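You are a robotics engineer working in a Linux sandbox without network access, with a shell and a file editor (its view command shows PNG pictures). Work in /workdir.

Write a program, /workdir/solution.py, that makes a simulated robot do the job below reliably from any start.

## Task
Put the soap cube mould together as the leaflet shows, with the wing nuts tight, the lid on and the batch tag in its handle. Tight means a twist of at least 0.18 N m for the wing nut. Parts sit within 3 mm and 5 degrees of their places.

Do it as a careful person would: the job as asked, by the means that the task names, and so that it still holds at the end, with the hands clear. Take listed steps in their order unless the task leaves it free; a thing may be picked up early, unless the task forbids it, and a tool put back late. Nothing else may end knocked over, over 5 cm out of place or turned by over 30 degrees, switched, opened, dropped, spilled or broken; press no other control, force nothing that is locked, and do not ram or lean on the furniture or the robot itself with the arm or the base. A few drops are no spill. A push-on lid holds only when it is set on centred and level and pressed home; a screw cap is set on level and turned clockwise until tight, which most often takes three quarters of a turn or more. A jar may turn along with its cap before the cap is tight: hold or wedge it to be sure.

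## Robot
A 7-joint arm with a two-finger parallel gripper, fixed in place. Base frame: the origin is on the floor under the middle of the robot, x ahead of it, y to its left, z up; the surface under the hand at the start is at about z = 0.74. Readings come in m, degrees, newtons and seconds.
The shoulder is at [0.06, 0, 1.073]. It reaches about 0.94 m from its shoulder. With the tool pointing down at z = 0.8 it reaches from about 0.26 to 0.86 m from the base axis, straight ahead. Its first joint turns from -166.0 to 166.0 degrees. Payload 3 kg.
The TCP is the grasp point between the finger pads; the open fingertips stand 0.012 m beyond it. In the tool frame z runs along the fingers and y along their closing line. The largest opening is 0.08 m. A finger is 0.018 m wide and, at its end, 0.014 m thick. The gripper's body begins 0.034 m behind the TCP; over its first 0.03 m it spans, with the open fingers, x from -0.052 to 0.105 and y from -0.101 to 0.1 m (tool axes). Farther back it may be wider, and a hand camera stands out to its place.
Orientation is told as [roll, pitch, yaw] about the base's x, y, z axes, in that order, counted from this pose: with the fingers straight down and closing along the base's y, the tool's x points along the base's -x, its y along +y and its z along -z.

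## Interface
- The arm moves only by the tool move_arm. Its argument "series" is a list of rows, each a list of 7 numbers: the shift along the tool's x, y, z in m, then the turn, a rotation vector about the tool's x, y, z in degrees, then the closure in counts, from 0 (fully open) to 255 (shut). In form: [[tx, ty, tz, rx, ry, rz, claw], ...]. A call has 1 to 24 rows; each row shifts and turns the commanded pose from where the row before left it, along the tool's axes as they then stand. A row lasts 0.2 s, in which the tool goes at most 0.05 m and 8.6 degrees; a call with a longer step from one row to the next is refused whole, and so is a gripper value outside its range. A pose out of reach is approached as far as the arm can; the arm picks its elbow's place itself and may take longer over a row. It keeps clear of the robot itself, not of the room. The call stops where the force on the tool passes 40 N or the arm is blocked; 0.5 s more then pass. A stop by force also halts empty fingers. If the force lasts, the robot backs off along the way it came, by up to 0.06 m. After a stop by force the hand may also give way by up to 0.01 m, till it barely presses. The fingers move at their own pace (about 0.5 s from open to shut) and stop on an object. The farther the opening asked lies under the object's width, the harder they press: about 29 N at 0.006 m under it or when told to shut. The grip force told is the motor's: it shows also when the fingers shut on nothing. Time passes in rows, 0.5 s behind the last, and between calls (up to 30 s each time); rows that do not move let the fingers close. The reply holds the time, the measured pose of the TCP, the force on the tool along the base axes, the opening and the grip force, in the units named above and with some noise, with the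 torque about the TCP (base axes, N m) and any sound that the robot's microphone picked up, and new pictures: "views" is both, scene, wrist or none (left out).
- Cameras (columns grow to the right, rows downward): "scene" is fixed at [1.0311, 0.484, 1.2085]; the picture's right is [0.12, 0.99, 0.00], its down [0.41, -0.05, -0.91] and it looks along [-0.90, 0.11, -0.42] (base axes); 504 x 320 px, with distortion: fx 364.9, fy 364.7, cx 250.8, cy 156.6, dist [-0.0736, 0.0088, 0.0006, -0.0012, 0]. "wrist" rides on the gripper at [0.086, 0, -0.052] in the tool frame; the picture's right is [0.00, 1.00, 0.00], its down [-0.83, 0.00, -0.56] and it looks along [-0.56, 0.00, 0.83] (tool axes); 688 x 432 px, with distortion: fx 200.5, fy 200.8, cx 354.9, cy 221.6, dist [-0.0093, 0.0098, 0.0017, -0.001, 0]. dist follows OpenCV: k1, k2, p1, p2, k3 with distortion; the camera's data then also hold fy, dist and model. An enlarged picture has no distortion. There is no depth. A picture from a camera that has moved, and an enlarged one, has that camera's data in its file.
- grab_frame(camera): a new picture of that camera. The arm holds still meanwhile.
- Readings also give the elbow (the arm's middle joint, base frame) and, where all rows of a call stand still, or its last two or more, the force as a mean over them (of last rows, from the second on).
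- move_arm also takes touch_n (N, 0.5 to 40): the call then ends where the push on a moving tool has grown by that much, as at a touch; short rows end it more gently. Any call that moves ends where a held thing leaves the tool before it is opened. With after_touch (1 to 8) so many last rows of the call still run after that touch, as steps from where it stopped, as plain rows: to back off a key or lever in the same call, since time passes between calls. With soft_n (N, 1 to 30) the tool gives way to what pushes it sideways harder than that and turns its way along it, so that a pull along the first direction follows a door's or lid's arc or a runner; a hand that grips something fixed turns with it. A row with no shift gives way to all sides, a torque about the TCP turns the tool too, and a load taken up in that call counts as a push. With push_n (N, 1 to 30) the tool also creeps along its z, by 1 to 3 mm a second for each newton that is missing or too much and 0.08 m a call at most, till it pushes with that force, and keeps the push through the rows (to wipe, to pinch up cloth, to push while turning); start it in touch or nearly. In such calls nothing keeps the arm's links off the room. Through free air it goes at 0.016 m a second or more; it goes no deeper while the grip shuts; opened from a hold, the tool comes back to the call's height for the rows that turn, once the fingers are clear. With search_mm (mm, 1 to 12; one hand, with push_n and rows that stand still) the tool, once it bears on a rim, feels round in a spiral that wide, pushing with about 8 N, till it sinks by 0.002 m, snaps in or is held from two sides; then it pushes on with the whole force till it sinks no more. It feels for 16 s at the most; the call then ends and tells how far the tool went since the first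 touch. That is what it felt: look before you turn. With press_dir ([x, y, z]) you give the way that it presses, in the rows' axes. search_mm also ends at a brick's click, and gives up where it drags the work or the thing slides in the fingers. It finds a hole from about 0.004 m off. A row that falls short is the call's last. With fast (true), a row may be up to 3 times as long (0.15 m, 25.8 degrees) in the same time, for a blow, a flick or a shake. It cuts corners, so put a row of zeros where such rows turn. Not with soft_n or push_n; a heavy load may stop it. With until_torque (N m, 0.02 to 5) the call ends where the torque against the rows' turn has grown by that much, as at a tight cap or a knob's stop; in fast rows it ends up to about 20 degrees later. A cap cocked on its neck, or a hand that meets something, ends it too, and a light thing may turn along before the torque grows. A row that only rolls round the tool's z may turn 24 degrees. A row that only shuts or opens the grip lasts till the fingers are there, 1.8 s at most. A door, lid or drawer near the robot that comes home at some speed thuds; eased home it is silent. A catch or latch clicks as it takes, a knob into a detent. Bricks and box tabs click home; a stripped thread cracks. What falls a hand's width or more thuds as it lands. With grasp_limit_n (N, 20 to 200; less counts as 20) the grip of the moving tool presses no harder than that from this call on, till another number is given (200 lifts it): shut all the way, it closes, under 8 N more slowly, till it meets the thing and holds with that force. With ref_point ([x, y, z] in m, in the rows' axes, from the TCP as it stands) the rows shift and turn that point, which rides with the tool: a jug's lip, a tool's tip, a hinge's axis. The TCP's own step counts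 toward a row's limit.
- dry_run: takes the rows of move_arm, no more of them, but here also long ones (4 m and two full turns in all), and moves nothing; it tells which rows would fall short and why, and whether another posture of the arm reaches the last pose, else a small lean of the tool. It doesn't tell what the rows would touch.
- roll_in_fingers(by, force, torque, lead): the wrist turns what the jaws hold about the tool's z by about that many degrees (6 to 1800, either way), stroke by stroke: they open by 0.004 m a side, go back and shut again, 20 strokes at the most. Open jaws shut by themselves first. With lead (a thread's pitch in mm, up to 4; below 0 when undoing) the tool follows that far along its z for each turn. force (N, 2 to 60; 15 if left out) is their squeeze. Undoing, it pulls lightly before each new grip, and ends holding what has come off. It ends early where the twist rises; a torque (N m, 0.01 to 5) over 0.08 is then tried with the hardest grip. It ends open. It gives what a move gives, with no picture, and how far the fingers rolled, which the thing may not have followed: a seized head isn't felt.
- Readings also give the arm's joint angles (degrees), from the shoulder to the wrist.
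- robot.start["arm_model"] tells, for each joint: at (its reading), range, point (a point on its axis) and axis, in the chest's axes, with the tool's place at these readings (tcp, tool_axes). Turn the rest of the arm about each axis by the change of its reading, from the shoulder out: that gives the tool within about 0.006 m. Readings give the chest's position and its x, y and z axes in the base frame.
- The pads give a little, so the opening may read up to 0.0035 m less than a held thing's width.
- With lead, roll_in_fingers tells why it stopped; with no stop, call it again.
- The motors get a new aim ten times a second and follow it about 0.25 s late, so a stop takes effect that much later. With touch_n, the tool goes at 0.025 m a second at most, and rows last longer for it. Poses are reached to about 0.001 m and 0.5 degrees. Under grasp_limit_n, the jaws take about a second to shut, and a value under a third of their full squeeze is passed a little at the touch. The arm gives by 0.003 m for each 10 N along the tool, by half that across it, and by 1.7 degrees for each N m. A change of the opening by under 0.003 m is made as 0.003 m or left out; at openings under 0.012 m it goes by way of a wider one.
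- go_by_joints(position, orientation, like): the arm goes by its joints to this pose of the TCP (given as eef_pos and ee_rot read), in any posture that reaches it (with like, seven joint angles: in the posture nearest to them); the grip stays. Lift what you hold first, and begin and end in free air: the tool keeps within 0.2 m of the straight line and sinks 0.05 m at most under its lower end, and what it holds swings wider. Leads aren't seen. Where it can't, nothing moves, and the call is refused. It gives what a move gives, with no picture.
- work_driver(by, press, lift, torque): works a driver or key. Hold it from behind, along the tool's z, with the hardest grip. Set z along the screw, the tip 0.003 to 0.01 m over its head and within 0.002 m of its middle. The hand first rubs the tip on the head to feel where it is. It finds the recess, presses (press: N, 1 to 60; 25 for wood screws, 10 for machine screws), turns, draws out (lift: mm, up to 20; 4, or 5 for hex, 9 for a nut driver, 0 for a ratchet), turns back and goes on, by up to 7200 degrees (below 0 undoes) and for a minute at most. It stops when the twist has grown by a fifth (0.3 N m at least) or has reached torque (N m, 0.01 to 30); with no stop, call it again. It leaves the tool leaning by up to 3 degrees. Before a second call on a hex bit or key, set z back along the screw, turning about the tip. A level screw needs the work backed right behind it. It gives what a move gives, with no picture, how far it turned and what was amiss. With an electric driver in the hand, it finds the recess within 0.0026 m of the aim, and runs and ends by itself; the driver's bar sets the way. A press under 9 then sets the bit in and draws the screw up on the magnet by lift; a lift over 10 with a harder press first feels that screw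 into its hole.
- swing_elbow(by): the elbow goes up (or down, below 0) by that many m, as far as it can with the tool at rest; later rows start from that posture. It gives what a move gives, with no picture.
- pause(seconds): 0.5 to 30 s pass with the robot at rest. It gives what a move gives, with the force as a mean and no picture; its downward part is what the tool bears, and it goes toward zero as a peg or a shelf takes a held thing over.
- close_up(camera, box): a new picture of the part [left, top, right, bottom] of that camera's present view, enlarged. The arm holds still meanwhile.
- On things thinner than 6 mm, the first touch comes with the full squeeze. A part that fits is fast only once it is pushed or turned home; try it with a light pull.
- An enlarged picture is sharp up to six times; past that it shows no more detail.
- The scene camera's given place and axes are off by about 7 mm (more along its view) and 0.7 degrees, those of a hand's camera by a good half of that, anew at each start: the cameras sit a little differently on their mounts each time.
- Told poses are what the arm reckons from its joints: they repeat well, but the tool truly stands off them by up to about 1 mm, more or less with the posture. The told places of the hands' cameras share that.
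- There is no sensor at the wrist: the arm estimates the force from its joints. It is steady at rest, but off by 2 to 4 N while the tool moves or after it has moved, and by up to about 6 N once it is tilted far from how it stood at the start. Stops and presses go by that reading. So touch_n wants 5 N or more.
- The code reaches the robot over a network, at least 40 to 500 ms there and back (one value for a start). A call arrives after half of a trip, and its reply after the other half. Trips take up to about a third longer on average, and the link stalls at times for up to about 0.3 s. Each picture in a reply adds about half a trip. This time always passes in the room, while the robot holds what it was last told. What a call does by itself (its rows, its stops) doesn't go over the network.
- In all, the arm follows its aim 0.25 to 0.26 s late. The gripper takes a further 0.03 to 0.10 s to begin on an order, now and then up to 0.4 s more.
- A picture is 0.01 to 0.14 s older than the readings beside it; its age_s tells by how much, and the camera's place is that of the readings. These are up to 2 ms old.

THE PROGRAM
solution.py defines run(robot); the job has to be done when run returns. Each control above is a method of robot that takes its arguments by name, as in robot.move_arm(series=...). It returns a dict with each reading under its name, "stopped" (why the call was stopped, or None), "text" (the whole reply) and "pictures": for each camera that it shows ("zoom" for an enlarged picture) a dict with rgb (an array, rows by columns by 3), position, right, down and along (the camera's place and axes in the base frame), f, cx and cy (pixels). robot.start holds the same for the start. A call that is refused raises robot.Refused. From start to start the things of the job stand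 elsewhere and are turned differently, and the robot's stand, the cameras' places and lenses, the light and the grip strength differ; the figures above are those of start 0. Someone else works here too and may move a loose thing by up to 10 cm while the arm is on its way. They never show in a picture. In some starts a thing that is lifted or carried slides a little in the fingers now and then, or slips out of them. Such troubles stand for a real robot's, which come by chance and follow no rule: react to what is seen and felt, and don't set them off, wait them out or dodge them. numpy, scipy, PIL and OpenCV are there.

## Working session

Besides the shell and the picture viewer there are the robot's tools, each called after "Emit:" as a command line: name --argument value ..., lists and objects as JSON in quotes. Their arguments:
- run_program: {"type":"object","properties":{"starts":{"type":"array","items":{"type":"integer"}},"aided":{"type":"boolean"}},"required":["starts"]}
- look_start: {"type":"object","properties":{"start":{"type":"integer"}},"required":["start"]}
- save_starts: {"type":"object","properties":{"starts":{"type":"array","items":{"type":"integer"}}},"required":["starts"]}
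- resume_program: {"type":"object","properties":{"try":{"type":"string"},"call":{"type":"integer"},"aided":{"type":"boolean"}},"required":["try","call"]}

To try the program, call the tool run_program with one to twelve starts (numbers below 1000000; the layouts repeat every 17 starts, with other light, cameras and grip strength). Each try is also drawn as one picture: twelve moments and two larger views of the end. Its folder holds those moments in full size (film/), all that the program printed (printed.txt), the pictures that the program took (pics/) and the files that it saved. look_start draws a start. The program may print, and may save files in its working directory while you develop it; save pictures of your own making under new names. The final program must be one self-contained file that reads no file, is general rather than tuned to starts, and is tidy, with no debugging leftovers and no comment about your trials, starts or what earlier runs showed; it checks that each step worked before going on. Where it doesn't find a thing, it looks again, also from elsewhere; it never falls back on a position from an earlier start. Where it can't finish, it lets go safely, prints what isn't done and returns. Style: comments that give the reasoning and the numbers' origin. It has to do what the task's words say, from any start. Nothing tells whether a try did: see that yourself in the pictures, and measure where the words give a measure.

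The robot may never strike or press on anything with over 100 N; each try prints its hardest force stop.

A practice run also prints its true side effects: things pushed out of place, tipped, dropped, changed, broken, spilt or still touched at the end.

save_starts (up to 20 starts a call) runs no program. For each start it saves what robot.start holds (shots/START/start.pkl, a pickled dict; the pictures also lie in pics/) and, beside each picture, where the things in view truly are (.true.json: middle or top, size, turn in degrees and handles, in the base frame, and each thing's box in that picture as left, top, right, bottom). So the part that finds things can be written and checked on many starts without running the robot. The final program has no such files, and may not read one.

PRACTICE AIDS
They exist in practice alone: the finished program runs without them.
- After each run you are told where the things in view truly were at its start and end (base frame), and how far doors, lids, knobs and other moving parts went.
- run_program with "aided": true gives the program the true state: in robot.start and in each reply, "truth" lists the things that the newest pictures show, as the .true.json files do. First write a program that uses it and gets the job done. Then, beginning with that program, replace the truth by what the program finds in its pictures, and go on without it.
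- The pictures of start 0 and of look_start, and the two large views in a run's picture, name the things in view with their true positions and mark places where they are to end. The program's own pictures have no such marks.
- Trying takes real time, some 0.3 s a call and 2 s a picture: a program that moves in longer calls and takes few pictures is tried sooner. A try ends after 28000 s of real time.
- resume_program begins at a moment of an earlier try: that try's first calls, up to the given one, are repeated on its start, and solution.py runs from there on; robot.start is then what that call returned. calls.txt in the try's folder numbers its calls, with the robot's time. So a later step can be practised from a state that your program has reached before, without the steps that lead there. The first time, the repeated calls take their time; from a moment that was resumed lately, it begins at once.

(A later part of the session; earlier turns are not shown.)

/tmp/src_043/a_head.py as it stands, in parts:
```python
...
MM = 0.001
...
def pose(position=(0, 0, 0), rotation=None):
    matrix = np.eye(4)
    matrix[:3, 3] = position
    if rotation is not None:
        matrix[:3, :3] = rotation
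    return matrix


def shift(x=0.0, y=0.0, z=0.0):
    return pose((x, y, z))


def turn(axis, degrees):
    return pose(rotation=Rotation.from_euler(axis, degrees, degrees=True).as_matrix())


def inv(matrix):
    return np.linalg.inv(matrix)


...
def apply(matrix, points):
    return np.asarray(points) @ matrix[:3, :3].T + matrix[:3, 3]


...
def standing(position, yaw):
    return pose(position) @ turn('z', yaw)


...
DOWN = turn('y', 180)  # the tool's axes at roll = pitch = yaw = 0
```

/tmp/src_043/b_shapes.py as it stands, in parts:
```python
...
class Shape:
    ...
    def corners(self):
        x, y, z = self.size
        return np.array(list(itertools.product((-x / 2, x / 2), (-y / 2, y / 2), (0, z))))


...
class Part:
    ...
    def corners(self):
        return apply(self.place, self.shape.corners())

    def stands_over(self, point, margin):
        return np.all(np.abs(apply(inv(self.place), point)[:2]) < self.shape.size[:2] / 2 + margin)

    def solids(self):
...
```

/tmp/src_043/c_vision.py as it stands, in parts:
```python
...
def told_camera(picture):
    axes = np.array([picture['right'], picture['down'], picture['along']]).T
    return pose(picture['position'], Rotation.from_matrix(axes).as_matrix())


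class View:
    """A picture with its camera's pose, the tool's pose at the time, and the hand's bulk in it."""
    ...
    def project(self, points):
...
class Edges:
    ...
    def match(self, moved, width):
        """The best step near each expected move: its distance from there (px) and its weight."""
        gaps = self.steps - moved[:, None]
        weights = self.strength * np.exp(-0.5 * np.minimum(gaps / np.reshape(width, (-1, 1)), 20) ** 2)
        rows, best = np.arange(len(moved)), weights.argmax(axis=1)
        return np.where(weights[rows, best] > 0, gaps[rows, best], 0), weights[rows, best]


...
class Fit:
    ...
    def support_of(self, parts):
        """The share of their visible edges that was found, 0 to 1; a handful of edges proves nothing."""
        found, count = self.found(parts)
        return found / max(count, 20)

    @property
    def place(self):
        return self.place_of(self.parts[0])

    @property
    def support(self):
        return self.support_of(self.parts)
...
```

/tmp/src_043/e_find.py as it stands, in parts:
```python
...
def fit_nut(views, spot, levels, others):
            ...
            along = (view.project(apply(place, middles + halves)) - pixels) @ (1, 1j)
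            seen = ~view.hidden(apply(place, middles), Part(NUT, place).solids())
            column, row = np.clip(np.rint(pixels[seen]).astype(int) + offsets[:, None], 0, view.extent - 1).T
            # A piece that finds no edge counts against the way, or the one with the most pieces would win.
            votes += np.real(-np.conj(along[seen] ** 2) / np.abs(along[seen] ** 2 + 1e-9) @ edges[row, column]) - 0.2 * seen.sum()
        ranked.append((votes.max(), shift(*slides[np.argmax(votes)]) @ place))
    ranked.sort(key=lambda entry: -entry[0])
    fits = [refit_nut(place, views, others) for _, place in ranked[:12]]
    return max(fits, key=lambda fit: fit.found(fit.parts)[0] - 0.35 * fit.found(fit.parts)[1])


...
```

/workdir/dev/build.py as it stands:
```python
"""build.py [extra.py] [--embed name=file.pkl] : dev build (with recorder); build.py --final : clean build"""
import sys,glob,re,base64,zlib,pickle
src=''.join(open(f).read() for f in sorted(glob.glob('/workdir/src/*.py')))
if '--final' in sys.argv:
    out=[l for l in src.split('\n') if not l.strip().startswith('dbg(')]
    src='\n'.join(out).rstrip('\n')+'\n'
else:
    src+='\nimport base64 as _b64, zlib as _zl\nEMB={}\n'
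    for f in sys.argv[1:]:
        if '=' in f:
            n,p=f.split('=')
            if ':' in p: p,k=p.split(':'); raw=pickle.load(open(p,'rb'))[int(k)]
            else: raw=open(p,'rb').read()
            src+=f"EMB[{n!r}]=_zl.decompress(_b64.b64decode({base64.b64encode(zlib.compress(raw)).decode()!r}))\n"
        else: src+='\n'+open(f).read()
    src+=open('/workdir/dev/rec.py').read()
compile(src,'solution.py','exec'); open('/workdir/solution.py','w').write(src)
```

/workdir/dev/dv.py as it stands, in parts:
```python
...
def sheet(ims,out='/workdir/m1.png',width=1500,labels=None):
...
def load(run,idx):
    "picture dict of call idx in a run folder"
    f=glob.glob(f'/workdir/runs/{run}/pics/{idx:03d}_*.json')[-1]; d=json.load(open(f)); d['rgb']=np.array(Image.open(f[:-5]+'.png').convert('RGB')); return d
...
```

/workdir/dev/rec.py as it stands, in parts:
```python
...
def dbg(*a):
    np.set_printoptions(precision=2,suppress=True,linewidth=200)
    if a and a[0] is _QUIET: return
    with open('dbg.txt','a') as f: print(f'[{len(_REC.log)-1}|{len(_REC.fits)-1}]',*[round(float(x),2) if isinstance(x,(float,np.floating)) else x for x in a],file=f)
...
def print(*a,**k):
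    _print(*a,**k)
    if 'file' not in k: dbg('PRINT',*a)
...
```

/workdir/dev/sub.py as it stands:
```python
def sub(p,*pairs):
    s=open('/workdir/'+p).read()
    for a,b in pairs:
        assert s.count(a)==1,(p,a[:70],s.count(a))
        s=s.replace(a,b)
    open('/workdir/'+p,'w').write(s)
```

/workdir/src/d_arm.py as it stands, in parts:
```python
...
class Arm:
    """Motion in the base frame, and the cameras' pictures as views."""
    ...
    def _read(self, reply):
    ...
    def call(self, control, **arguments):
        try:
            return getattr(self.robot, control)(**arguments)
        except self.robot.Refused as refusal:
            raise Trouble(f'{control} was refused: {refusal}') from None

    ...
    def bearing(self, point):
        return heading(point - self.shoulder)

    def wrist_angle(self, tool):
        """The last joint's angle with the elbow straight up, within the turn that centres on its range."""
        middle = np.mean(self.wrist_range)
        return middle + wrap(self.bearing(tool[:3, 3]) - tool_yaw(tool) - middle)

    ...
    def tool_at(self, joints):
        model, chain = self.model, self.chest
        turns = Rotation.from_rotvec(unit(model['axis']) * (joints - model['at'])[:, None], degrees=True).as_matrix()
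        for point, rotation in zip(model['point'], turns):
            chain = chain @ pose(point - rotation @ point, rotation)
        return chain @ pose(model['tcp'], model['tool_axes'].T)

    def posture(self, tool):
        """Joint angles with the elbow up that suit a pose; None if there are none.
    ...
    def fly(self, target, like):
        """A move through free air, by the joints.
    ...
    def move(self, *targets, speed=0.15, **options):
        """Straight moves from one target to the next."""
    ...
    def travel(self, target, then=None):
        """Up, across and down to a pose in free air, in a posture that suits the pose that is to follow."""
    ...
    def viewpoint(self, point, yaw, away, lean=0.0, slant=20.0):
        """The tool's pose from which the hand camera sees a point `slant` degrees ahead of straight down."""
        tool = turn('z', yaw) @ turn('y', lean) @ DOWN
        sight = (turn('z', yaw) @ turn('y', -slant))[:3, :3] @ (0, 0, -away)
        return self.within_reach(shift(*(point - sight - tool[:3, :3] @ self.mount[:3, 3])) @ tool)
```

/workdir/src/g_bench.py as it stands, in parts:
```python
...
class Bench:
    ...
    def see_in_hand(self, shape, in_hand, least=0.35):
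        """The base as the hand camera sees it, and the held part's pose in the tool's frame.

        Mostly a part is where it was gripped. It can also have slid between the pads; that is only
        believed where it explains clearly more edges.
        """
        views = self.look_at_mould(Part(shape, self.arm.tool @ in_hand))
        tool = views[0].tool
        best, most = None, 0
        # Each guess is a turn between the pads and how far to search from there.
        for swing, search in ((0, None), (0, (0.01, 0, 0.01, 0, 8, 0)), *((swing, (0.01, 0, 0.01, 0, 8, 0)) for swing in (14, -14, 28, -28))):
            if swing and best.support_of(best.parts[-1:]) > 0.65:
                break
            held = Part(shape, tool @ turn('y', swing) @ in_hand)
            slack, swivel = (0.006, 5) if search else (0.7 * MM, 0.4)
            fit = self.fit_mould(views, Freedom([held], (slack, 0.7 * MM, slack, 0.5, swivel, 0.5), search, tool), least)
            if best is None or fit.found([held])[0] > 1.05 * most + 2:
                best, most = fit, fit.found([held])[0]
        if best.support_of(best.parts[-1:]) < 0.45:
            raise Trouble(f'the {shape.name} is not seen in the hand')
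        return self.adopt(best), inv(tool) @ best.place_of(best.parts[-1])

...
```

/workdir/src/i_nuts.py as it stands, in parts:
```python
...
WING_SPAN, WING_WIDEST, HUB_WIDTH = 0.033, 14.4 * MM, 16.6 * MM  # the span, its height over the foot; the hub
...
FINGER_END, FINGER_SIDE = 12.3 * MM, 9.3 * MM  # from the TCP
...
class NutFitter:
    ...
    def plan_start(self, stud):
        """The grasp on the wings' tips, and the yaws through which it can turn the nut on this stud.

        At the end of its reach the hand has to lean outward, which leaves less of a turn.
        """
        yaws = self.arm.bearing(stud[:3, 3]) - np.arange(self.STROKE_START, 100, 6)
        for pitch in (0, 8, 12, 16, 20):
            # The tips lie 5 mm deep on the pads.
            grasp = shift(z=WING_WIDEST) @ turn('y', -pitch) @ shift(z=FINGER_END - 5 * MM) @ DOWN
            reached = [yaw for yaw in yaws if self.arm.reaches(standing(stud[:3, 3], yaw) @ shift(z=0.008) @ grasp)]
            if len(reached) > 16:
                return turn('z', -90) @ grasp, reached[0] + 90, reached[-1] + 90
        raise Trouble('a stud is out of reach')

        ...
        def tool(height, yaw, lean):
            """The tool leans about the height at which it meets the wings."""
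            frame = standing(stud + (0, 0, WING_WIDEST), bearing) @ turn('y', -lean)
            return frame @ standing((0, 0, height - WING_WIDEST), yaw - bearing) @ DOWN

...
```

View /workdir/m1.png

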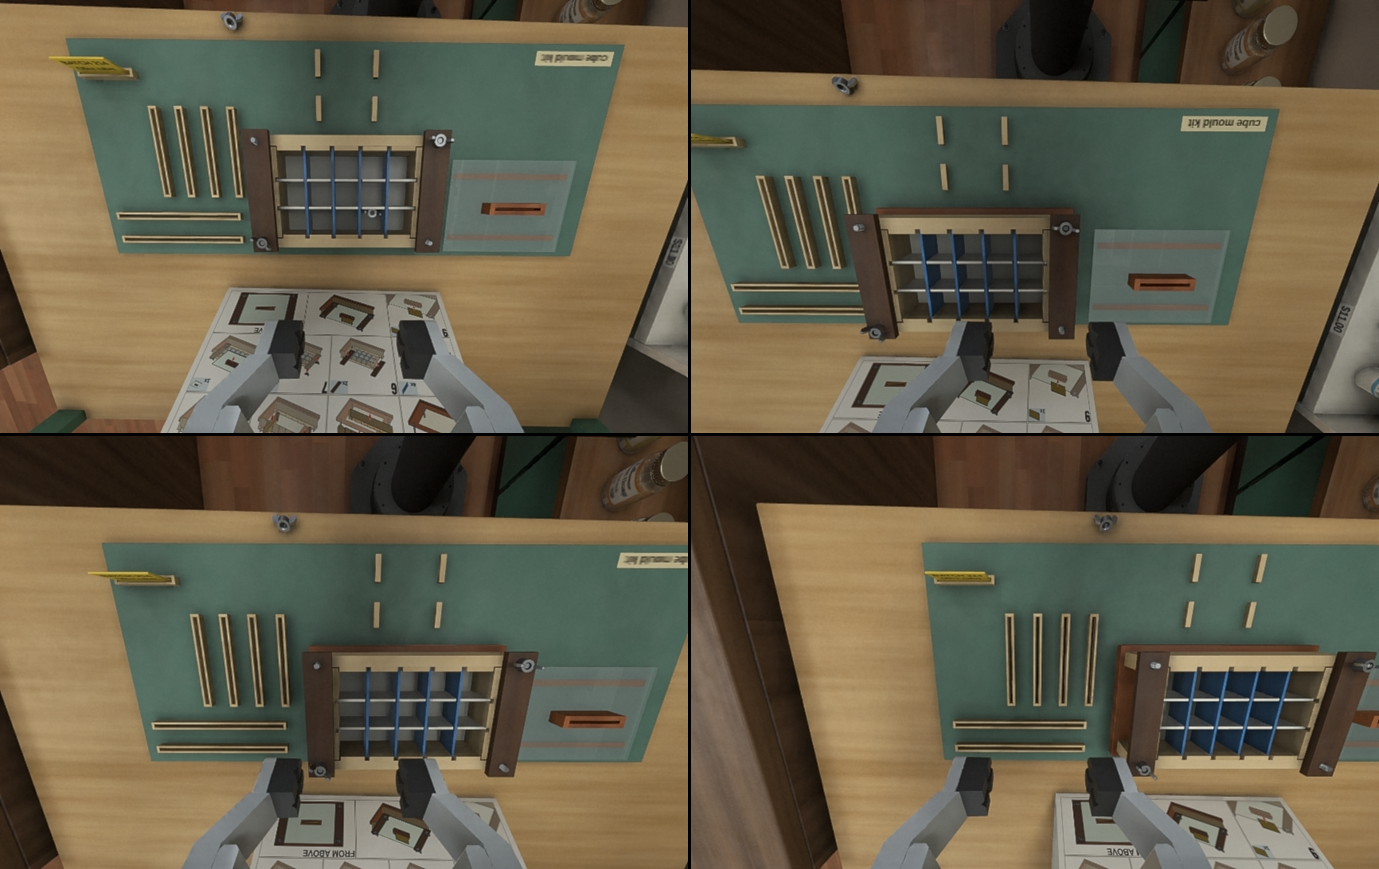

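```bash
cd /workdir && cat > dev/t40.py <<'EOF'
import glob,re,numpy as np,itertools
np.set_printoptions(precision=1,suppress=True)
n=0
for d in sorted(glob.glob('/workdir/runs/043*')+glob.glob('/workdir/runs/030*')):
    R=[]; cur=None
    for l in open(d+'/dbg.txt'):
        if '=====' in l: cur=''.join(w[0] for w in l.split('=====')[1].split('grasp')[0].split('[')[0].split())
        m=re.match(r'\[(\d+)\|\d+\]   mould \[.*\] ([\d.]+) \| part \[(.*)\] ([\d.]+) (\d+)',l)
        if m: R.append((int(m[1]),cur,np.array(m[3].split(),float),float(m[4]),int(m[5])))
    seen=set()
    for c,g in itertools.groupby(R,key=lambda r:r[0]):
        g=list(g)
        if len(g)<2: continue
        n+=1
        a,b=g[:2]; fa,fb=a[3]*a[4],b[3]*b[4]
        old=fb>1.05*fa+2
        k=.6; sa,sb=fa-k*(a[4]-fa),fb-k*(b[4]-fb); new=sb>sa+.08*fa+2
        key=(a[1],old,new,tuple(np.round((b[2]-a[2])[[0,2,4]]/2)))
        if old!=new and key not in seen: seen.add(key); print(d[-7:],c,a[1],'old',old,'new',new,a[2][[0,2,4]],a[3],a[4],'|',b[2][[0,2,4]],b[3],b[4])
print(n)
EOF
python3 dev/t40.py
```

```text
start66 342 sd old True new False [ 0.  -0.2  0. ] 0.95 31 | [ 0.2 -2.7  2.2] 0.9 38
start73 274 sd old False new True [ 0.4 -0.5  0.1] 0.73 88 | [-3.1  3.8 -0.4] 0.88 72
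start73 289 sd old False new True [ 0.3 -0.6  0.3] 0.75 84 | [-1.4  4.6  0.3] 0.89 73
start73 294 sd old False new True [ 0.2 -0.9 -0.2] 0.76 88 | [-0.6  4.7 -0.2] 0.91 78
start73 324 sd old False new True [-0.2  0.1 -0.2] 0.75 87 | [2.9 6.1 0.2] 0.91 72
start76 297 sd old True new False [ 0.  -0.1 -0.1] 0.87 50 | [ 0.3 -0.2 -0.2] 0.83 60
961
```

```bash
cd /workdir && cat > /tmp/e.py <<'EOF'
exec(open('/workdir/dev/sub.py').read())
sub('src/c_vision.py',
('''        return found / max(count, 20)

''','''        return found / max(count, 20)

    def merit_of(self, parts):
        """For choosing between poses: an edge that isn't found counts against one, or the one that shows most would win."""
        found, count = self.found(parts)
        return found - 0.36 * count

'''))
sub('src/e_find.py',("key=lambda fit: fit.found(fit.parts)[0] - 0.35 * fit.found(fit.parts)[1])","key=lambda fit: fit.merit_of(fit.parts))"))
sub('src/g_bench.py',('''            if best is None or fit.found([held])[0] > 1.05 * most + 2:
                best, most = fit, fit.found([held])[0]
''','''            if best is None or fit.merit_of([held]) > 1.1 * most + 1.3:
                best, most = fit, fit.merit_of([held])
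'''))
sub('src/b_shapes.py',('''        return np.all(np.abs(apply(inv(self.place), point)[:2]) < self.shape.size[:2] / 2 + margin)
''','''        return np.max(ConvexHull(self.corners()[:, :2]).equations @ (*point[:2], 1)) < margin
'''))
sub('src/i_nuts.py',('''            # The tips lie 5 mm deep on the pads.
            grasp = shift(z=WING_WIDEST) @ turn('y', -pitch) @ shift(z=FINGER_END - 5 * MM) @ DOWN
''','''            # The tips lie 10 mm deep on the pads, or as deep as a leaning finger gets over the ground.
            grasp = shift(z=WING_WIDEST) @ turn('y', -pitch) @ shift(z=FINGER_END - (10 - pitch / 8) * MM) @ DOWN
'''))
EOF
python3 /tmp/e.py; python3 dev/ev.py 043_start82 0 20 x; python3 - <<'EOF'
import pickle,glob,numpy as np
np.set_printoptions(precision=3,suppress=True,linewidth=200)
L=pickle.load(open('/workdir/runs/043_start82/rec.pkl','rb'))
s=L[0][2]; print({k:v for k,v in s.items() if k not in('pictures','text','arm_model')}); 
for k,v in s['arm_model'].items(): print(k,np.array(v) if not isinstance(v,str) else v)
for n,k,r in L[1:6]: print(n,k,r.get('refused'))
EOF
ls runs | grep -E 'start(41|82)$'
```

```text
[2|0] base [160.2 696.08 769. ] 0.0 [145.05 712.74 758.36] 0.56 0.91
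[14|0]
[14|0] PRINT Stopped: the base was not seen well enough. Not done: long wall, long wall, short wall, short wall, long divider, long divider, short div
[14|0] PRINT real s 58 cpu 10
{'stopped': None, 't': 0.0, 'eef_pos': [-0.1406, 0.3528, 1.1015], 'ee_rot': [0.0, 0.0, 0.0], 'wrist_force': [0.0, 0.0, 0.0], 'wrist_torque': [0.0, 0.0, 0.0], 'gripper_width': 0.0799, 'gripper_force': 0.0, 'joint angles': [56.2, -46.6, 52.2, 138.3, 36.0, 77.4, 88.8], 'elbow': [-0.1029, -0.1251, 1.327], 'chest position': [0.0002, 0.0001, 1.0729], 'chest axes': [[1.0, -0.0004, 0.0], [0.0004, 1.0, 0.0], [0.0, 0.0, 1.0]]}
at [ 56.18 -46.57  52.22 138.31  35.97  77.43  88.79]
range [[-164.  164.]
 [ -99.   99.]
 [-164.  164.]
 [   6.  174.]
 [-164.  164.]
 [ -33.  179.]
 [-209.  119.]]
point [[ 0.06   0.     0.   ]
 [ 0.06   0.     0.   ]
 [-0.068 -0.191  0.217]
 [-0.102 -0.126  0.254]
 [-0.143  0.265  0.236]
 [-0.143  0.265  0.236]
 [-0.141  0.353  0.129]]
axis [[ 0.     0.     1.   ]
 [-0.831  0.556  0.   ]
 [-0.404 -0.603  0.688]
 [-0.811 -0.111 -0.574]
 [ 0.021  0.976 -0.217]
 [-1.     0.021 -0.001]
 [ 0.001  0.    -1.   ]]
slides [False False False False False False False]
tcp [-0.141  0.353  0.029]
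tool_axes [[-1.     0.    -0.001]
 [ 0.     1.     0.   ]
 [ 0.001  0.    -1.   ]]
go_by_joints {'position': [0.15845244715544687, 0.6922545364924786, 1.0508504226695363], 'orientation': [-6.3611093629270335e-15, 19.99999999999998, 81.8238029015544], 'like': [81.92102635808823, 25.0, 0.0, 105.0, 0.0, 50.0, 0.09722345653381126]} it found no way there; nothing moved
go_by_joints {'position': [0.15845244715544687, 0.6922545364924786, 1.0508504226695363], 'orientation': [-6.3611093629270335e-15, 19.99999999999998, 81.8238029015544]} it found no way there; nothing moved
go_by_joints {'position': [0.14201247284526303, 0.7140069560501441, 0.9507799463116959], 'orientation': [4.969616689786745e-17, -1.2722218725854067e-14, 0.5550398108443916], 'like': [83.46274181901609, 25.0, 0.0, 105.0, 0.0, 50.0, 82.90770200817167]} it found no way there; nothing moved
go_by_joints {'position': [0.14201247284526303, 0.7140069560501441, 0.9507799463116959], 'orientation': [4.969616689786745e-17, -1.2722218725854067e-14, 0.5550398108443916]} it found no way there; nothing moved
go_by_joints {'position': [0.20800336427616015, 0.7146462477746234, 0.95], 'orientation': [0.0, 19.99999999999999, 0.5550398108443916], 'like': [78.3136108309791, 25.0, 0.0, 105.0, 0.0, 50.0, 77.7585710201347]} it found no way there; nothing moved
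030_start41
037_start41
038_start41
039_start41
043_start82
```

Emit:
look_start --start 82

```text
t: 0.0
eef_pos: [-0.1406, 0.3528, 1.1015]
ee_rot: [0.0, 0.0, 0.0]
wrist_force: [0.0, 0.0, 0.0]
wrist_torque: [0.0, 0.0, 0.0]
gripper_width: 0.0799
gripper_force: 0.0
joint angles: [56.2, -46.6, 52.2, 138.3, 36.0, 77.4, 88.8]
elbow: [-0.1029, -0.1251, 1.327]
chest position: [0.0002, 0.0001, 1.0729]
chest axes: [[1.0, -0.0004, 0.0], [0.0004, 1.0, 0.0], [0.0, 0.0, 1.0]]
pictures: runs/044_start82/pics/000_scene.png, runs/044_start82/pics/000_wrist.png
```

```bash
cd /workdir && python3 - <<'EOF'
exec(open('/workdir/dev/dv.py').read())
I=[np.array(Image.open(f).convert('RGB')) for f in ('runs/044_start82/pics/000_scene.png','runs/044_start82/pics/000_wrist.png')]
print([i.shape for i in I])
L=pickle.load(open('/workdir/runs/043_start82/rec.pkl','rb')); print({k:{a:b for a,b in p.items() if a in('position','along')} for k,p in L[0][2]['pictures'].items()})
f=sorted(glob.glob('runs/043_start82/film/*'))
print(f[:3],len(f))
a=np.array(Image.open(f[0]).convert('RGB')); print(a.shape)
sheet([cv2.resize(I[0],(756,480)),I[1],a],width=1500)
EOF
for r in 037 038 039; do cat runs/${r}_start41/dbg.txt | cut -c1-230; echo; done; cat dev/x_wall.py
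```

```text
[(320, 504, 3), (432, 688, 3)]
{'scene': {'position': array([ 0.77, -0.03,  1.24]), 'along': array([-0.61,  0.68, -0.41])}, 'wrist': {'position': array([-0.23,  0.35,  1.15]), 'along': array([ 0.56, -0.  , -0.83])}}
['runs/043_start82/film/00_0s.png', 'runs/043_start82/film/01_0s.png', 'runs/043_start82/film/02_0s.png'] 12
(400, 640, 3)
[0|-1] EXP [-0.16  0.34  1.1 ] -0.0 [ 63.4 -42.5  50.2 138.6  32.5  74.3  95.1]
[1|-1] EXP go_by_joints was refused: it found no way there; nothing moved
[2|-1] EXP None [-0.05  0.46  1.08] [  2.6 -85.1  62.8 124.5  69.5 109.1  53.3]
[3|-1] EXP go_by_joints was refused: it found no way there; nothing moved
[4|-1]    stopped: a row fell short [-0.6 -1.7  0.2] [-0.05 -0.27  0.04] 80.0
[4|-1] EXP a row fell short [-0.01  0.51  1.08] [ -7.8 -81.9  66.7 117.9  71.2 106.2  49.9]
[5|-1] EXP go_by_joints was refused: it found no way there; nothing moved
[6|-1]    stopped: a row fell short [-0.5 -1.8  0.1] [-0.05 -0.28  0.06] 80.0
[6|-1] EXP a row fell short [-0.01  0.51  1.08] [ -7.7 -81.9  66.7 118.   71.2 106.2  50. ]
[7|-1] EXP go_by_joints was refused: it found no way there; nothing moved
[8|-1]    stopped: a row fell short [-0.7 -1.9  0.3] [-0.03 -0.28  0.05] 80.0
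[8|-1] EXP a row fell short [-0.01  0.51  1.08] [ -7.7 -81.9  66.7 118.   71.2 106.2  50. ]
[8|-1] PRINT real s 6 cpu 1

[2|-1] EXP None [-0.16  0.34  1.2 ] [ 62.3 -42.7  43.8 125.7  28.   88.   96.5] [-0.07, -0.1241, 1.3458]
[3|-1] EXP go_by_joints was refused: it found no way there; nothing moved
[4|-1]    stopped: a row fell short [-0.5 -0.2 -0.6] [ 0.   -0.09  0.09] 80.0
[4|-1] EXP a row fell short [-0.16  0.34  1.22] [ 60.3 -42.8  43.4 121.8  27.8  91.7  96.1] [-0.074, -0.1199, 1.346]
[5|-1] EXP go_by_joints was refused: it found no way there; nothing moved
[6|-1]    stopped: a row fell short [-0.6 -0.4 -0.7] [ 0.01 -0.1   0.1 ] 80.0
[6|-1] EXP a row fell short [-0.16  0.34  1.22] [ 60.4 -42.8  43.4 121.8  27.8  91.7  96.1] [-0.074, -0.1199, 1.346]
[7|-1] EXP go_by_joints was refused: it found no way there; nothing moved
[8|-1]    stopped: a row fell short [-0.5 -0.3 -0.8] [ 0.01 -0.09  0.09] 80.0
[8|-1] EXP a row fell short [-0.16  0.34  1.22] [ 60.4 -42.8  43.4 121.8  27.8  91.7  96.1] [-0.074, -0.1199, 1.346]
[9|-1] EXP go_by_joints was refused: it found no way there; nothing moved
[11|-1] PRINT Traceback (most recent call last):
  File "solution.py", line 1856, in run
    try: _inner(_REC)
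         ~~~~~~^^^^^^
  File "solution.py", line 1814, in run
    arm.travel(tool_pose((.3,.3,1.1),60)); arm.travel(tool_pose((.25,.35,1.2),-160)@turn('y',-60)); robot.grab_frame(camera='wrist')
    ~~~~~~~~~~^^^^^^^^^^^^^^^^^^^^^^^^^^^
  File "solution.py", line 823, in travel
    stopped = self.rise() or self.fly(self.overhead(target), like) or self.move(target, rest=1)
                             ~~~~~~~~^^^^^^^^^^^^^^^^^^^^^^^^^^^^^
  File "solution.py", line 779, in fly
    raise Trouble('the arm found no way to a pose')
<run_path>.Trouble: the arm found no way to a pose

[11|-1] PRINT real s 9 cpu 0

[1|-1] EXP go_by_joints was refused: it found no way there; nothing moved
[2|-1]    stopped: a row fell short [-0.2  0.3  0.1] [-0.18 -0.09  0.09] 80.0
[2|-1] EXP swing [ 72.1 -36.8  44.  139.3  26.1  70.8 100.7] [-0.0378, -0.1171, 1.3621] 0.09, 0.09] | gripper_width: 0.08 | gripper_force: 0.0 | joint angles: [72.1, -36.8, 44.0, 139.3, 26.1, 70.8, 100.7] | elbow: [-0.0378, -0.117
[3|-1] EXP go_by_joints was refused: it found no way there; nothing moved
[4|-1] EXP None [-0.16  0.34  1.  ] [ 67.1 -31.4  55.4 148.3  31.4  55.1  98.9] [-0.0512, -0.0892, 1.3671]
[5|-1] EXP go_by_joints was refused: it found no way there; nothing moved
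[6|-1]    stopped: a row fell short [-0.1 -1.5  1.2] [ 0.06 -0.09  0.01] 80.0
[6|-1] EXP swing [ 67.2 -31.5  55.3 148.3  31.4  55.1  98.9] [-0.0512, -0.0892, 1.3671] -0.09, 0.01] | gripper_width: 0.08 | gripper_force: 0.0 | joint angles: [67.2, -31.5, 55.3, 148.3, 31.4, 55.1, 98.9] | elbow: [-0.0512, -0.089
[7|-1] EXP go_by_joints was refused: it found no way there; nothing moved
[8|-1] EXP go_by_joints was refused: it found no way there; nothing moved
[10|-1] EXP go_by_joints was refused: it found no way there; nothing moved
[11|-1] PRINT real s 12 cpu 0

def run(robot):
    arm,bench,todo=boot(robot); B=Builder(arm,bench); seat=todo[0]
    target = bench.base @ bench.target(seat)
    part=min((p for p in bench.loose if p.shape is LONG_WALL),key=lambda p:abs(wrap(yaw_of(p.place)-yaw_of(target))))
    grasp, way = plan(arm, part, target, seat.ways, seat.entry, bench.around(part))
    B.take(part,grasp); bench.loose.remove(part); S={'h':inv(grasp.tool)}
    def tool_over(h,n=(0,0,0)): return S['b'] @ bench.target(seat) @ standing((n[0]*MM,n[1]*MM,h),n[2]) @ way @ inv(S['h'])
    S['b'],S['h']=bench.bring(seat.shape,S['h'],raised(bench.target(seat),seat.entry+.02)@way)
    def see(tag):
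        old=S['b']; S['b'],S['h']=bench.see_in_hand(seat.shape,S['h'])
        dbg('EXP',tag,mmdeg(to_step(inv(S['b'] @ bench.target(seat) @ way) @ arm.tool @ S['h'])),'base',mmdeg(to_step(inv(old)@S['b']))[[0,1,5]],arm.force)
    arm.move(tool_over(.071),speed=.06,rest=1)
    arm.move(tool_over(.060),speed=.012,touch_n=10,rest=1)
    for mode in (0,1,2):
      for o in ((0,0,0),(0,-.5,0),(.7,0,0),(-1,.3,0),(0,2.2,0),(0,0,.3),(.6,1,-.3)):
        arm.move(tool_over(.060,o),speed=.01,rest=1)
        if mode==0:
            t=np.linspace(0,1,49)[1:]; P=[(.0555-.005*u,(o[0]+.7*np.sin(2*np.pi*u),o[1]+2.2*np.sin(6*np.pi*u),o[2])) for u in t]
        elif mode==1:
            t=np.linspace(0,1,49)[1:]; P=[(.054-.004*u,(o[0]+1.2*np.sin(4*np.pi*u),o[1]+2.5*np.sin(6*np.pi*u),o[2])) for u in t]
        else:
            t=np.linspace(0,1,73)[1:]; P=[(.055-.006*u,(o[0]+1.5*np.sin(4*np.pi*u),o[1]+3*np.sin(10*np.pi*u),o[2])) for u in t]
        arm.follow([tool_over(*p) for p in P],rest=1); see(f'{mode} {o}')
```

View /workdir/m1.png

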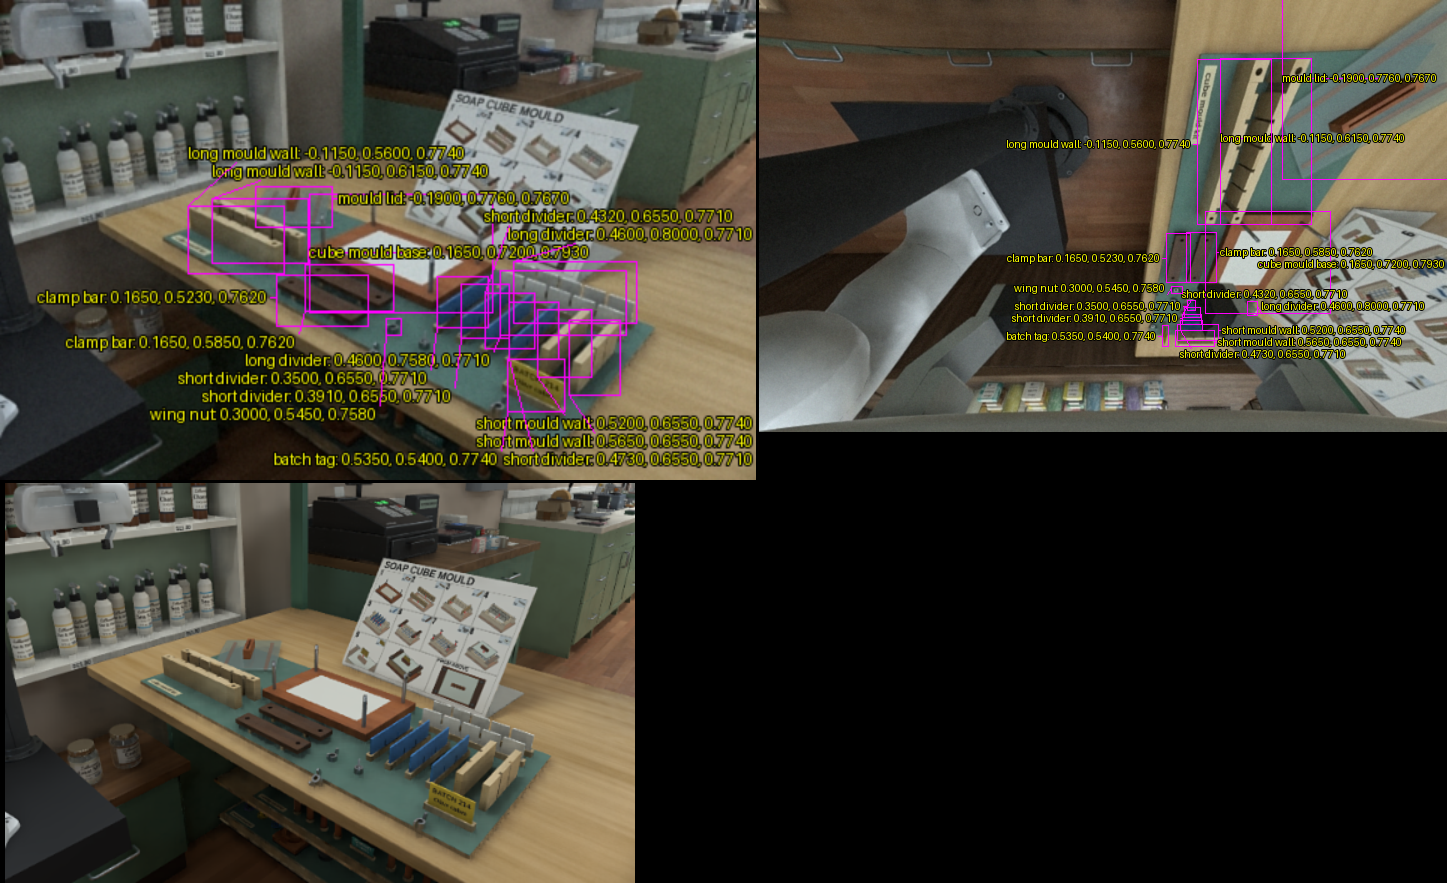

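```bash
cd /workdir
cat > dev/x_mast.py <<'EOF'
def run(robot):
    arm=Arm(robot)
    for pos,yaw in (((.25,.5,1.2),215),((.42,.25,1.2),190),((.42,.25,1.4),190)):
        T=standing(pos,yaw)@turn('y',-55)@DOWN
        like=[arm.bearing(T[:3,3]),25,0,90,0,90,arm.wrist_angle(T)]
        try: arm.fly(T,like); dbg(arm.joints); robot.grab_frame(camera='wrist')
        except Trouble as e: dbg(e)
EOF
python3 dev/build.py dev/x_mast.py
```

```text
(no output)
```

Emit:
run_program --starts '[0]'

```text
start 0: the program ran to its end; ended at 8 s after 6 calls; force stops 0; side effects: none; picture: runs/045_start0/film.png
truly, at the start (base frame, m): cube mould base middle [0.165, 0.67, 0.793], turned 0.0 degrees; long mould wall middle [-0.115, 0.565, 0.774], turned 0.0 degrees; short mould wall middle [0.52, 0.605, 0.774], turned -90.0 degrees; long divider middle [0.46, 0.75, 0.771], turned 0.0 degrees; clamp bar middle [0.165, 0.535, 0.762], turned 90.0 degrees; long mould wall middle [-0.115, 0.51, 0.774], turned 180.0 degrees; short mould wall middle [0.565, 0.605, 0.774], turned 90.0 degrees; long divider middle [0.46, 0.708, 0.771], turned 0.0 degrees; clamp bar middle [0.165, 0.473, 0.762], turned 90.0 degrees; short divider middle [0.35, 0.605, 0.771], turned 90.0 degrees; short divider middle [0.391, 0.605, 0.771], turned 90.0 degrees; short divider middle [0.432, 0.605, 0.771], turned 90.0 degrees; short divider middle [0.473, 0.605, 0.771], turned 90.0 degrees; mould lid middle [-0.167, 0.719, 0.767], turned 18.0 degrees; batch tag middle [0.535, 0.49, 0.774], turned 0.0 degrees; wing nut middle [0.452, 0.469, 0.758], turned 166.0 degrees
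truly, at the end (base frame, m): cube mould base middle [0.165, 0.67, 0.793], turned 0.0 degrees; long mould wall middle [-0.115, 0.565, 0.774], turned 0.0 degrees; short mould wall middle [0.52, 0.605, 0.774], turned -90.0 degrees; long divider middle [0.46, 0.75, 0.771], turned 0.0 degrees; clamp bar middle [0.165, 0.535, 0.762], turned 90.0 degrees; long mould wall middle [-0.115, 0.51, 0.774], turned 180.0 degrees; short mould wall middle [0.565, 0.605, 0.774], turned 90.0 degrees; long divider middle [0.46, 0.708, 0.771], turned 0.0 degrees; clamp bar middle [0.165, 0.473, 0.762], turned 90.0 degrees; short divider middle [0.35, 0.605, 0.771], turned 90.0 degrees; short divider middle [0.391, 0.605, 0.771], turned 90.0 degrees; short divider middle [0.432, 0.605, 0.771], turned 90.0 degrees; short divider middle [0.473, 0.605, 0.771], turned 90.0 degrees; mould lid middle [-0.167, 0.719, 0.767], turned 18.0 degrees; batch tag middle [0.535, 0.49, 0.774], turned 0.0 degrees; wing nut middle [0.452, 0.469, 0.758], turned 166.0 degrees
real s 6 cpu 0
```

```bash
cd /workdir && cat runs/045_start0/dbg.txt; ls runs/045_start0/pics; python3 - <<'EOF'
exec(open('/workdir/dev/dv.py').read())
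F=sorted(glob.glob('runs/045_start0/pics/*wrist.json'))[-3:]; ims=[]
for f in F:
    d=json.load(open(f)); d['rgb']=np.array(Image.open(f[:-5]+'.png').convert('RGB')); v=View(d,told_camera(d)); im=d['rgb'].copy()
    for z in np.arange(.7,1.9,.1):
        p=v.project(np.array([-.17,.175,z])); cv2.circle(im,tuple(int(a) for a in p),2,(255,0,0),-1); cv2.putText(im,f'{z:.1f}',(int(p[0])+12,int(p[1])+3),0,.3,(255,255,0))
    ims.append(im)
sheet(ims,width=1400)
EOF
```

```text
[1|-1] [  36.5   36.1   36.5   59.6   16.7  134.  -132.4]
[3|-1] [  -2.5   14.3   32.8   87.    15.3  131.5 -152. ]
[6|-1] the arm found no way to a pose
[6|-1] PRINT real s 6 cpu 0
000_scene.json
000_scene.png
000_wrist.json
000_wrist.png
003_wrist.json
003_wrist.png
005_wrist.json
005_wrist.png
```

View /workdir/m1.png

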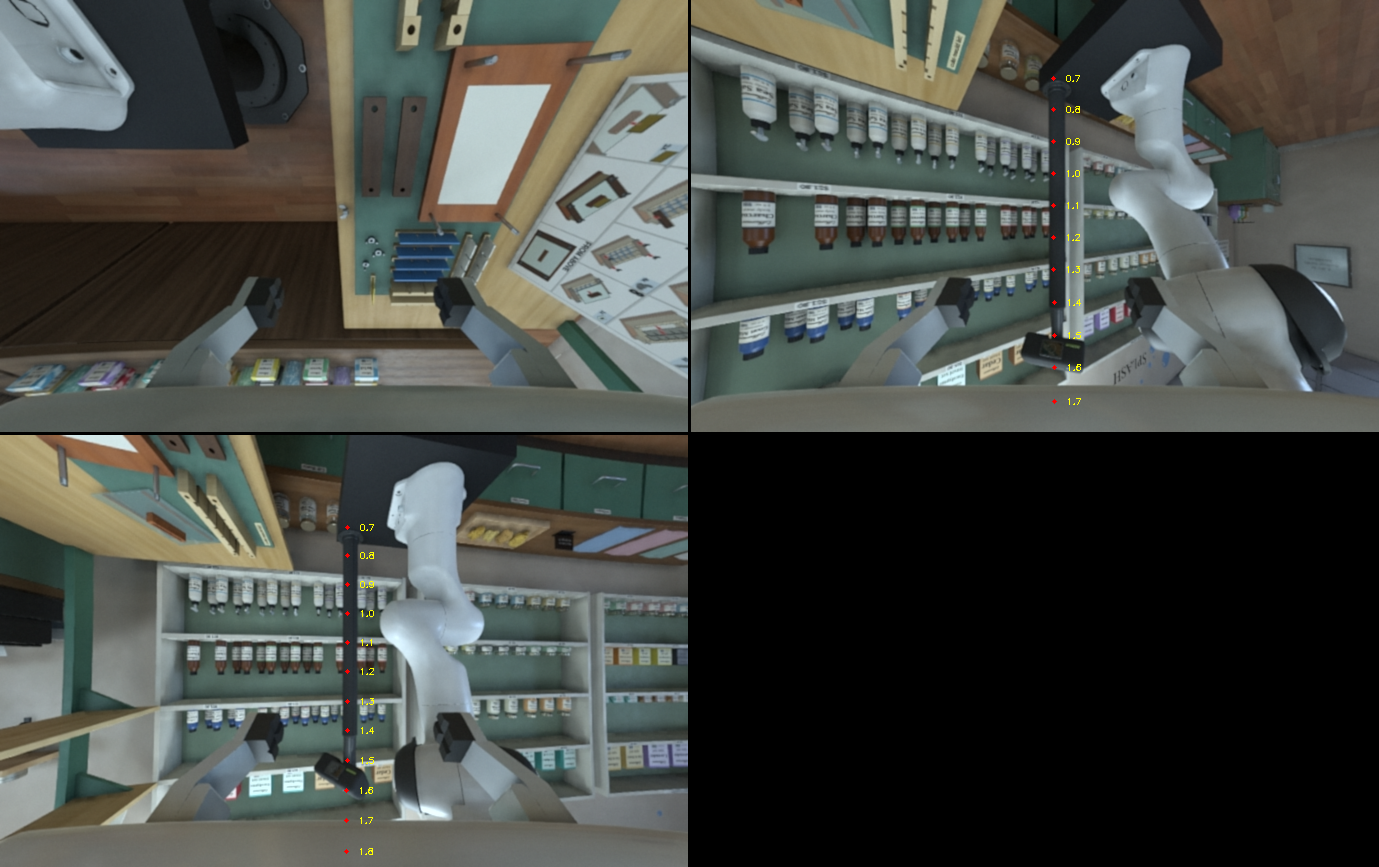

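```bash
cd /workdir && cat > dev/x_mast.py <<'EOF'
def run(robot):
    arm=Arm(robot)
    front=arm.viewpoint(np.array([.165,.70,.769]),82,.36,lean=20,slant=0)
    def go(T,like=None,tag=''):
        o=Rotation.from_matrix((T @ DOWN)[:3, :3]).as_euler('xyz', degrees=True)
        try: r=arm.call('go_by_joints',position=T[:3,3].tolist(),orientation=o.tolist(),**({} if like is None else dict(like=[float(a) for a in like]))); arm.aim=T; arm._read(r); dbg('ok',tag,arm.joints,arm.tool[:3,3],r['elbow']); return True
        except Trouble as e: dbg('no',tag,str(e)[24:]); return False
    for d in ((-.06,.02,0),(-.06,0,0),(-.04,-.04,0)):
        dbg(arm.move(shift(*d)@arm.aim),arm.tool[:3,3],arm.joints,arm.reply['elbow'])
        if go(front,arm.posture(front),'like') or go(front): return
    q=arm.joints.copy()
    up=np.array([q[0],q[1],q[2],60,q[4],30,q[6]])
    for w in (.5*(q+up),up,[q[0],0,q[2],30,q[4],20,q[6]],[30,0,0,50,0,40,q[6]],[30,0,0,90,0,70,q[6]]):
        w=np.array(w,float); dbg(arm.tool_at(w)[:3,3]); go(arm.tool_at(w),w)
    go(front,arm.posture(front),'like')
EOF
python3 dev/build.py dev/x_mast.py
```

```text
(no output)
```

Emit:
run_program --starts '[82]'

```text
start 82: the program ran to its end; ended at 10 s after 15 calls; force stops 3, the hardest at 98 N; side effects: none; picture: runs/046_start82/film.png
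truly, at the start (base frame, m): cube mould base middle [0.165, 0.72, 0.793], turned 0.0 degrees; long mould wall middle [-0.115, 0.615, 0.774], turned 0.0 degrees; short mould wall middle [0.52, 0.655, 0.774], turned -90.0 degrees; long divider middle [0.46, 0.8, 0.771], turned 0.0 degrees; clamp bar middle [0.165, 0.585, 0.762], turned 90.0 degrees; long mould wall middle [-0.115, 0.56, 0.774], turned 180.0 degrees; short mould wall middle [0.565, 0.655, 0.774], turned 90.0 degrees; long divider middle [0.46, 0.758, 0.771], turned 0.0 degrees; clamp bar middle [0.165, 0.523, 0.762], turned 90.0 degrees; short divider middle [0.35, 0.655, 0.771], turned 90.0 degrees; short divider middle [0.391, 0.655, 0.771], turned 90.0 degrees; short divider middle [0.432, 0.655, 0.771], turned 90.0 degrees; short divider middle [0.473, 0.655, 0.771], turned 90.0 degrees; mould lid middle [-0.19, 0.776, 0.767], turned 131.0 degrees; batch tag middle [0.535, 0.54, 0.774], turned 0.0 degrees; wing nut middle [0.3, 0.545, 0.758], turned 90.0 degrees
truly, at the end (base frame, m): cube mould base middle [0.165, 0.72, 0.793], turned 0.0 degrees; long mould wall middle [-0.115, 0.615, 0.774], turned 0.0 degrees; short mould wall middle [0.52, 0.655, 0.774], turned -90.0 degrees; long divider middle [0.46, 0.8, 0.771], turned 0.0 degrees; clamp bar middle [0.165, 0.585, 0.762], turned 90.0 degrees; long mould wall middle [-0.115, 0.56, 0.774], turned 180.0 degrees; short mould wall middle [0.565, 0.655, 0.774], turned 90.0 degrees; long divider middle [0.46, 0.758, 0.771], turned 0.0 degrees; clamp bar middle [0.165, 0.523, 0.762], turned 90.0 degrees; short divider middle [0.35, 0.655, 0.771], turned 90.0 degrees; short divider middle [0.391, 0.655, 0.771], turned 90.0 degrees; short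 divider middle [0.432, 0.655, 0.771], turned 90.0 degrees; short divider middle [0.473, 0.655, 0.771], turned 90.0 degrees; mould lid middle [-0.19, 0.776, 0.767], turned 131.0 degrees; batch tag middle [0.535, 0.54, 0.774], turned 0.0 degrees; wing nut middle [0.3, 0.545, 0.758], turned 90.0 degrees
real s 16 cpu 0
```

```bash
cd /workdir && cat $(ls -d runs/*_start82 | tail -1)/dbg.txt
```

```text
[1|-1] None [-0.2   0.37  1.1 ] [ 51.9 -41.5  61.  130.2  36.5  76.3  95.5] [-0.108, -0.0969, 1.3359]
[2|-1] no like : it found no way there; nothing moved
[3|-1] no  : it found no way there; nothing moved
[4|-1] None [-0.26  0.37  1.1 ] [ 49.  -39.5  68.6 123.8  37.4  76.3 101.9] [-0.1139, -0.084, 1.3359]
[5|-1] no like : it found no way there; nothing moved
[6|-1] no  : it found no way there; nothing moved
[7|-1] None [-0.3   0.33  1.1 ] [ 54.1 -42.3  68.9 123.7  39.8  77.9 106.7] [-0.1142, -0.1088, 1.327]
[8|-1] no like : it found no way there; nothing moved
[9|-1] no  : it found no way there; nothing moved
[9|-1] [-0.5   0.32  1.4 ]
[10|-1]    stopped: the force on the tool passed its limit at 98 N (the readings are from  [ 1.7  0.2 -3.7] [ 0.25 -0.17  0.06] 79.9
[10|-1] ok  [ 53.3 -42.3  69.3 103.3  39.4  64.1 107. ] [-0.43  0.35  1.28] [-0.116, -0.1069, 1.3259]
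[10|-1] [-0.56  0.07  1.7 ]
[11|-1]    stopped: the force on the tool passed its limit at 59 N (the readings are from  [-0.1  1.4 -0.9] [-0.08 -0.04 -0.13] 79.9
[11|-1] ok  [ 53.3 -43.   69.4 103.5  39.1  62.4 105.7] [-0.43  0.36  1.28] [-0.1178, -0.1088, 1.3241]
[11|-1] [-0.1   0.26  1.96]
[12|-1]    stopped: the force on the tool passed its limit at 65 N (the readings are from  [-1.5 -0.1 -2.7] [ 0.24 -0.58  0.  ] 79.9
[12|-1] ok  [ 53.6 -43.2  69.5 104.2  39.3  59.6 103.3] [-0.44  0.36  1.28] [-0.1179, -0.1111, 1.323]
[12|-1] [0.52 0.27 1.79]
[13|-1] no  : it found no way there; nothing moved
[13|-1] [0.6  0.31 1.31]
[14|-1] no  : it found no way there; nothing moved
[15|-1] no like : it found no way there; nothing moved
[15|-1] PRINT real s 16 cpu 0
```

```bash
cd /workdir
cat > dev/x_mast.py <<'EOF'
def run(robot):
    arm=Arm(robot)
    p=arm.tool[:3,3]
    for t in ((-.28,p[1]-.02),(-.28,.2),(-.28,.1),(-.26,0),(-.22,-.08)):
        r=arm.move(pose((*t,p[2]),arm.aim[:3,:3]),speed=.1,touch_n=12); dbg(r,arm.tool[:3,3],arm.joints,arm.reply['elbow'])
        if r: break
    robot.grab_frame(camera='wrist')
EOF
python3 dev/build.py dev/x_mast.py
```

```text
(no output)
```

Emit:
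run_program --starts '[82]'

```text
start 82: the program ran to its end; ended at 23 s after 6 calls; force stops 0; side effects: none; picture: runs/047_start82/film.png
truly, at the start (base frame, m): cube mould base middle [0.165, 0.72, 0.793], turned 0.0 degrees; long mould wall middle [-0.115, 0.615, 0.774], turned 0.0 degrees; short mould wall middle [0.52, 0.655, 0.774], turned -90.0 degrees; long divider middle [0.46, 0.8, 0.771], turned 0.0 degrees; clamp bar middle [0.165, 0.585, 0.762], turned 90.0 degrees; long mould wall middle [-0.115, 0.56, 0.774], turned 180.0 degrees; short mould wall middle [0.565, 0.655, 0.774], turned 90.0 degrees; long divider middle [0.46, 0.758, 0.771], turned 0.0 degrees; clamp bar middle [0.165, 0.523, 0.762], turned 90.0 degrees; short divider middle [0.35, 0.655, 0.771], turned 90.0 degrees; short divider middle [0.391, 0.655, 0.771], turned 90.0 degrees; short divider middle [0.432, 0.655, 0.771], turned 90.0 degrees; short divider middle [0.473, 0.655, 0.771], turned 90.0 degrees; mould lid middle [-0.19, 0.776, 0.767], turned 131.0 degrees; batch tag middle [0.535, 0.54, 0.774], turned 0.0 degrees; wing nut middle [0.3, 0.545, 0.758], turned 90.0 degrees
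truly, at the end (base frame, m): cube mould base middle [0.165, 0.72, 0.793], turned 0.0 degrees; long mould wall middle [-0.115, 0.615, 0.774], turned 0.0 degrees; short mould wall middle [0.52, 0.655, 0.774], turned -90.0 degrees; long divider middle [0.46, 0.8, 0.771], turned 0.0 degrees; clamp bar middle [0.165, 0.585, 0.762], turned 90.0 degrees; long mould wall middle [-0.115, 0.56, 0.774], turned 180.0 degrees; short mould wall middle [0.565, 0.655, 0.774], turned 90.0 degrees; long divider middle [0.46, 0.758, 0.771], turned 0.0 degrees; clamp bar middle [0.165, 0.523, 0.762], turned 90.0 degrees; short divider middle [0.35, 0.655, 0.771], turned 90.0 degrees; short divider middle [0.391, 0.655, 0.771], turned 90.0 degrees; short divider middle [0.432, 0.655, 0.771], turned 90.0 degrees; short divider middle [0.473, 0.655, 0.771], turned 90.0 degrees; mould lid middle [-0.19, 0.776, 0.767], turned 131.0 degrees; batch tag middle [0.535, 0.54, 0.774], turned 0.0 degrees; wing nut middle [0.3, 0.545, 0.758], turned 90.0 degrees
real s 11 cpu 0
```

```bash
cd /workdir && cat $(ls -d runs/*_start82 | tail -1)/dbg.txt
```

```text
[1|-1] None [-0.28  0.33  1.1 ] [ 55.1 -44.1  66.2 126.3  40.4  78.6 103.9] [-0.114, -0.1179, 1.3229]
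[2|-1] None [-0.28  0.2   1.1 ] [ 77.1 -59.2  55.5 138.7  45.1  86.2 110.2] [-0.061, -0.2259, 1.2751]
[3|-1] None [-0.28  0.1   1.1 ] [ 85.6 -76.4  53.1 143.   51.9  99.3 114.8] [-0.029, -0.289, 1.196]
[4|-1] None [-0.26 -0.    1.1 ] [ 89.5 -97.9  48.7 145.3  58.2 119.  118.8] [-0.005, -0.3201, 1.0839]
[5|-1]    stopped: a row fell short [ 0.8  0.4 -0.8] [0.12 0.13 0.  ] 79.9
[5|-1] a row fell short [-0.26 -0.01  1.1 ] [ 90.1 -98.8  48.  145.5  58.  120.1 118.7] [-0.001, -0.321, 1.0789]
[6|-1] PRINT real s 11 cpu 0
```

```bash
cd /workdir && cat > dev/x_mast.py <<'EOF'
def run(robot):
    arm=Arm(robot)
    p=arm.tool[:3,3]
    for t in ((-.28,p[1]-.02,1.1),(-.28,.2,1.12),(-.28,.1,1.2),(-.23,0.01,1.25),(-.12,.01,1.25),(0,.08,1.25),(.1,.3,1.2)):
        r=arm.move(pose(t,arm.aim[:3,:3]),speed=.1,touch_n=15); dbg(r,arm.tool[:3,3],arm.joints,arm.reply['elbow'])
        if r: break
    arm.travel(arm.viewpoint(np.array([.165,.70,.769]),82,.36,lean=20,slant=0)); dbg(arm.joints)
EOF
python3 dev/build.py dev/x_mast.py
```

```text
(no output)
```

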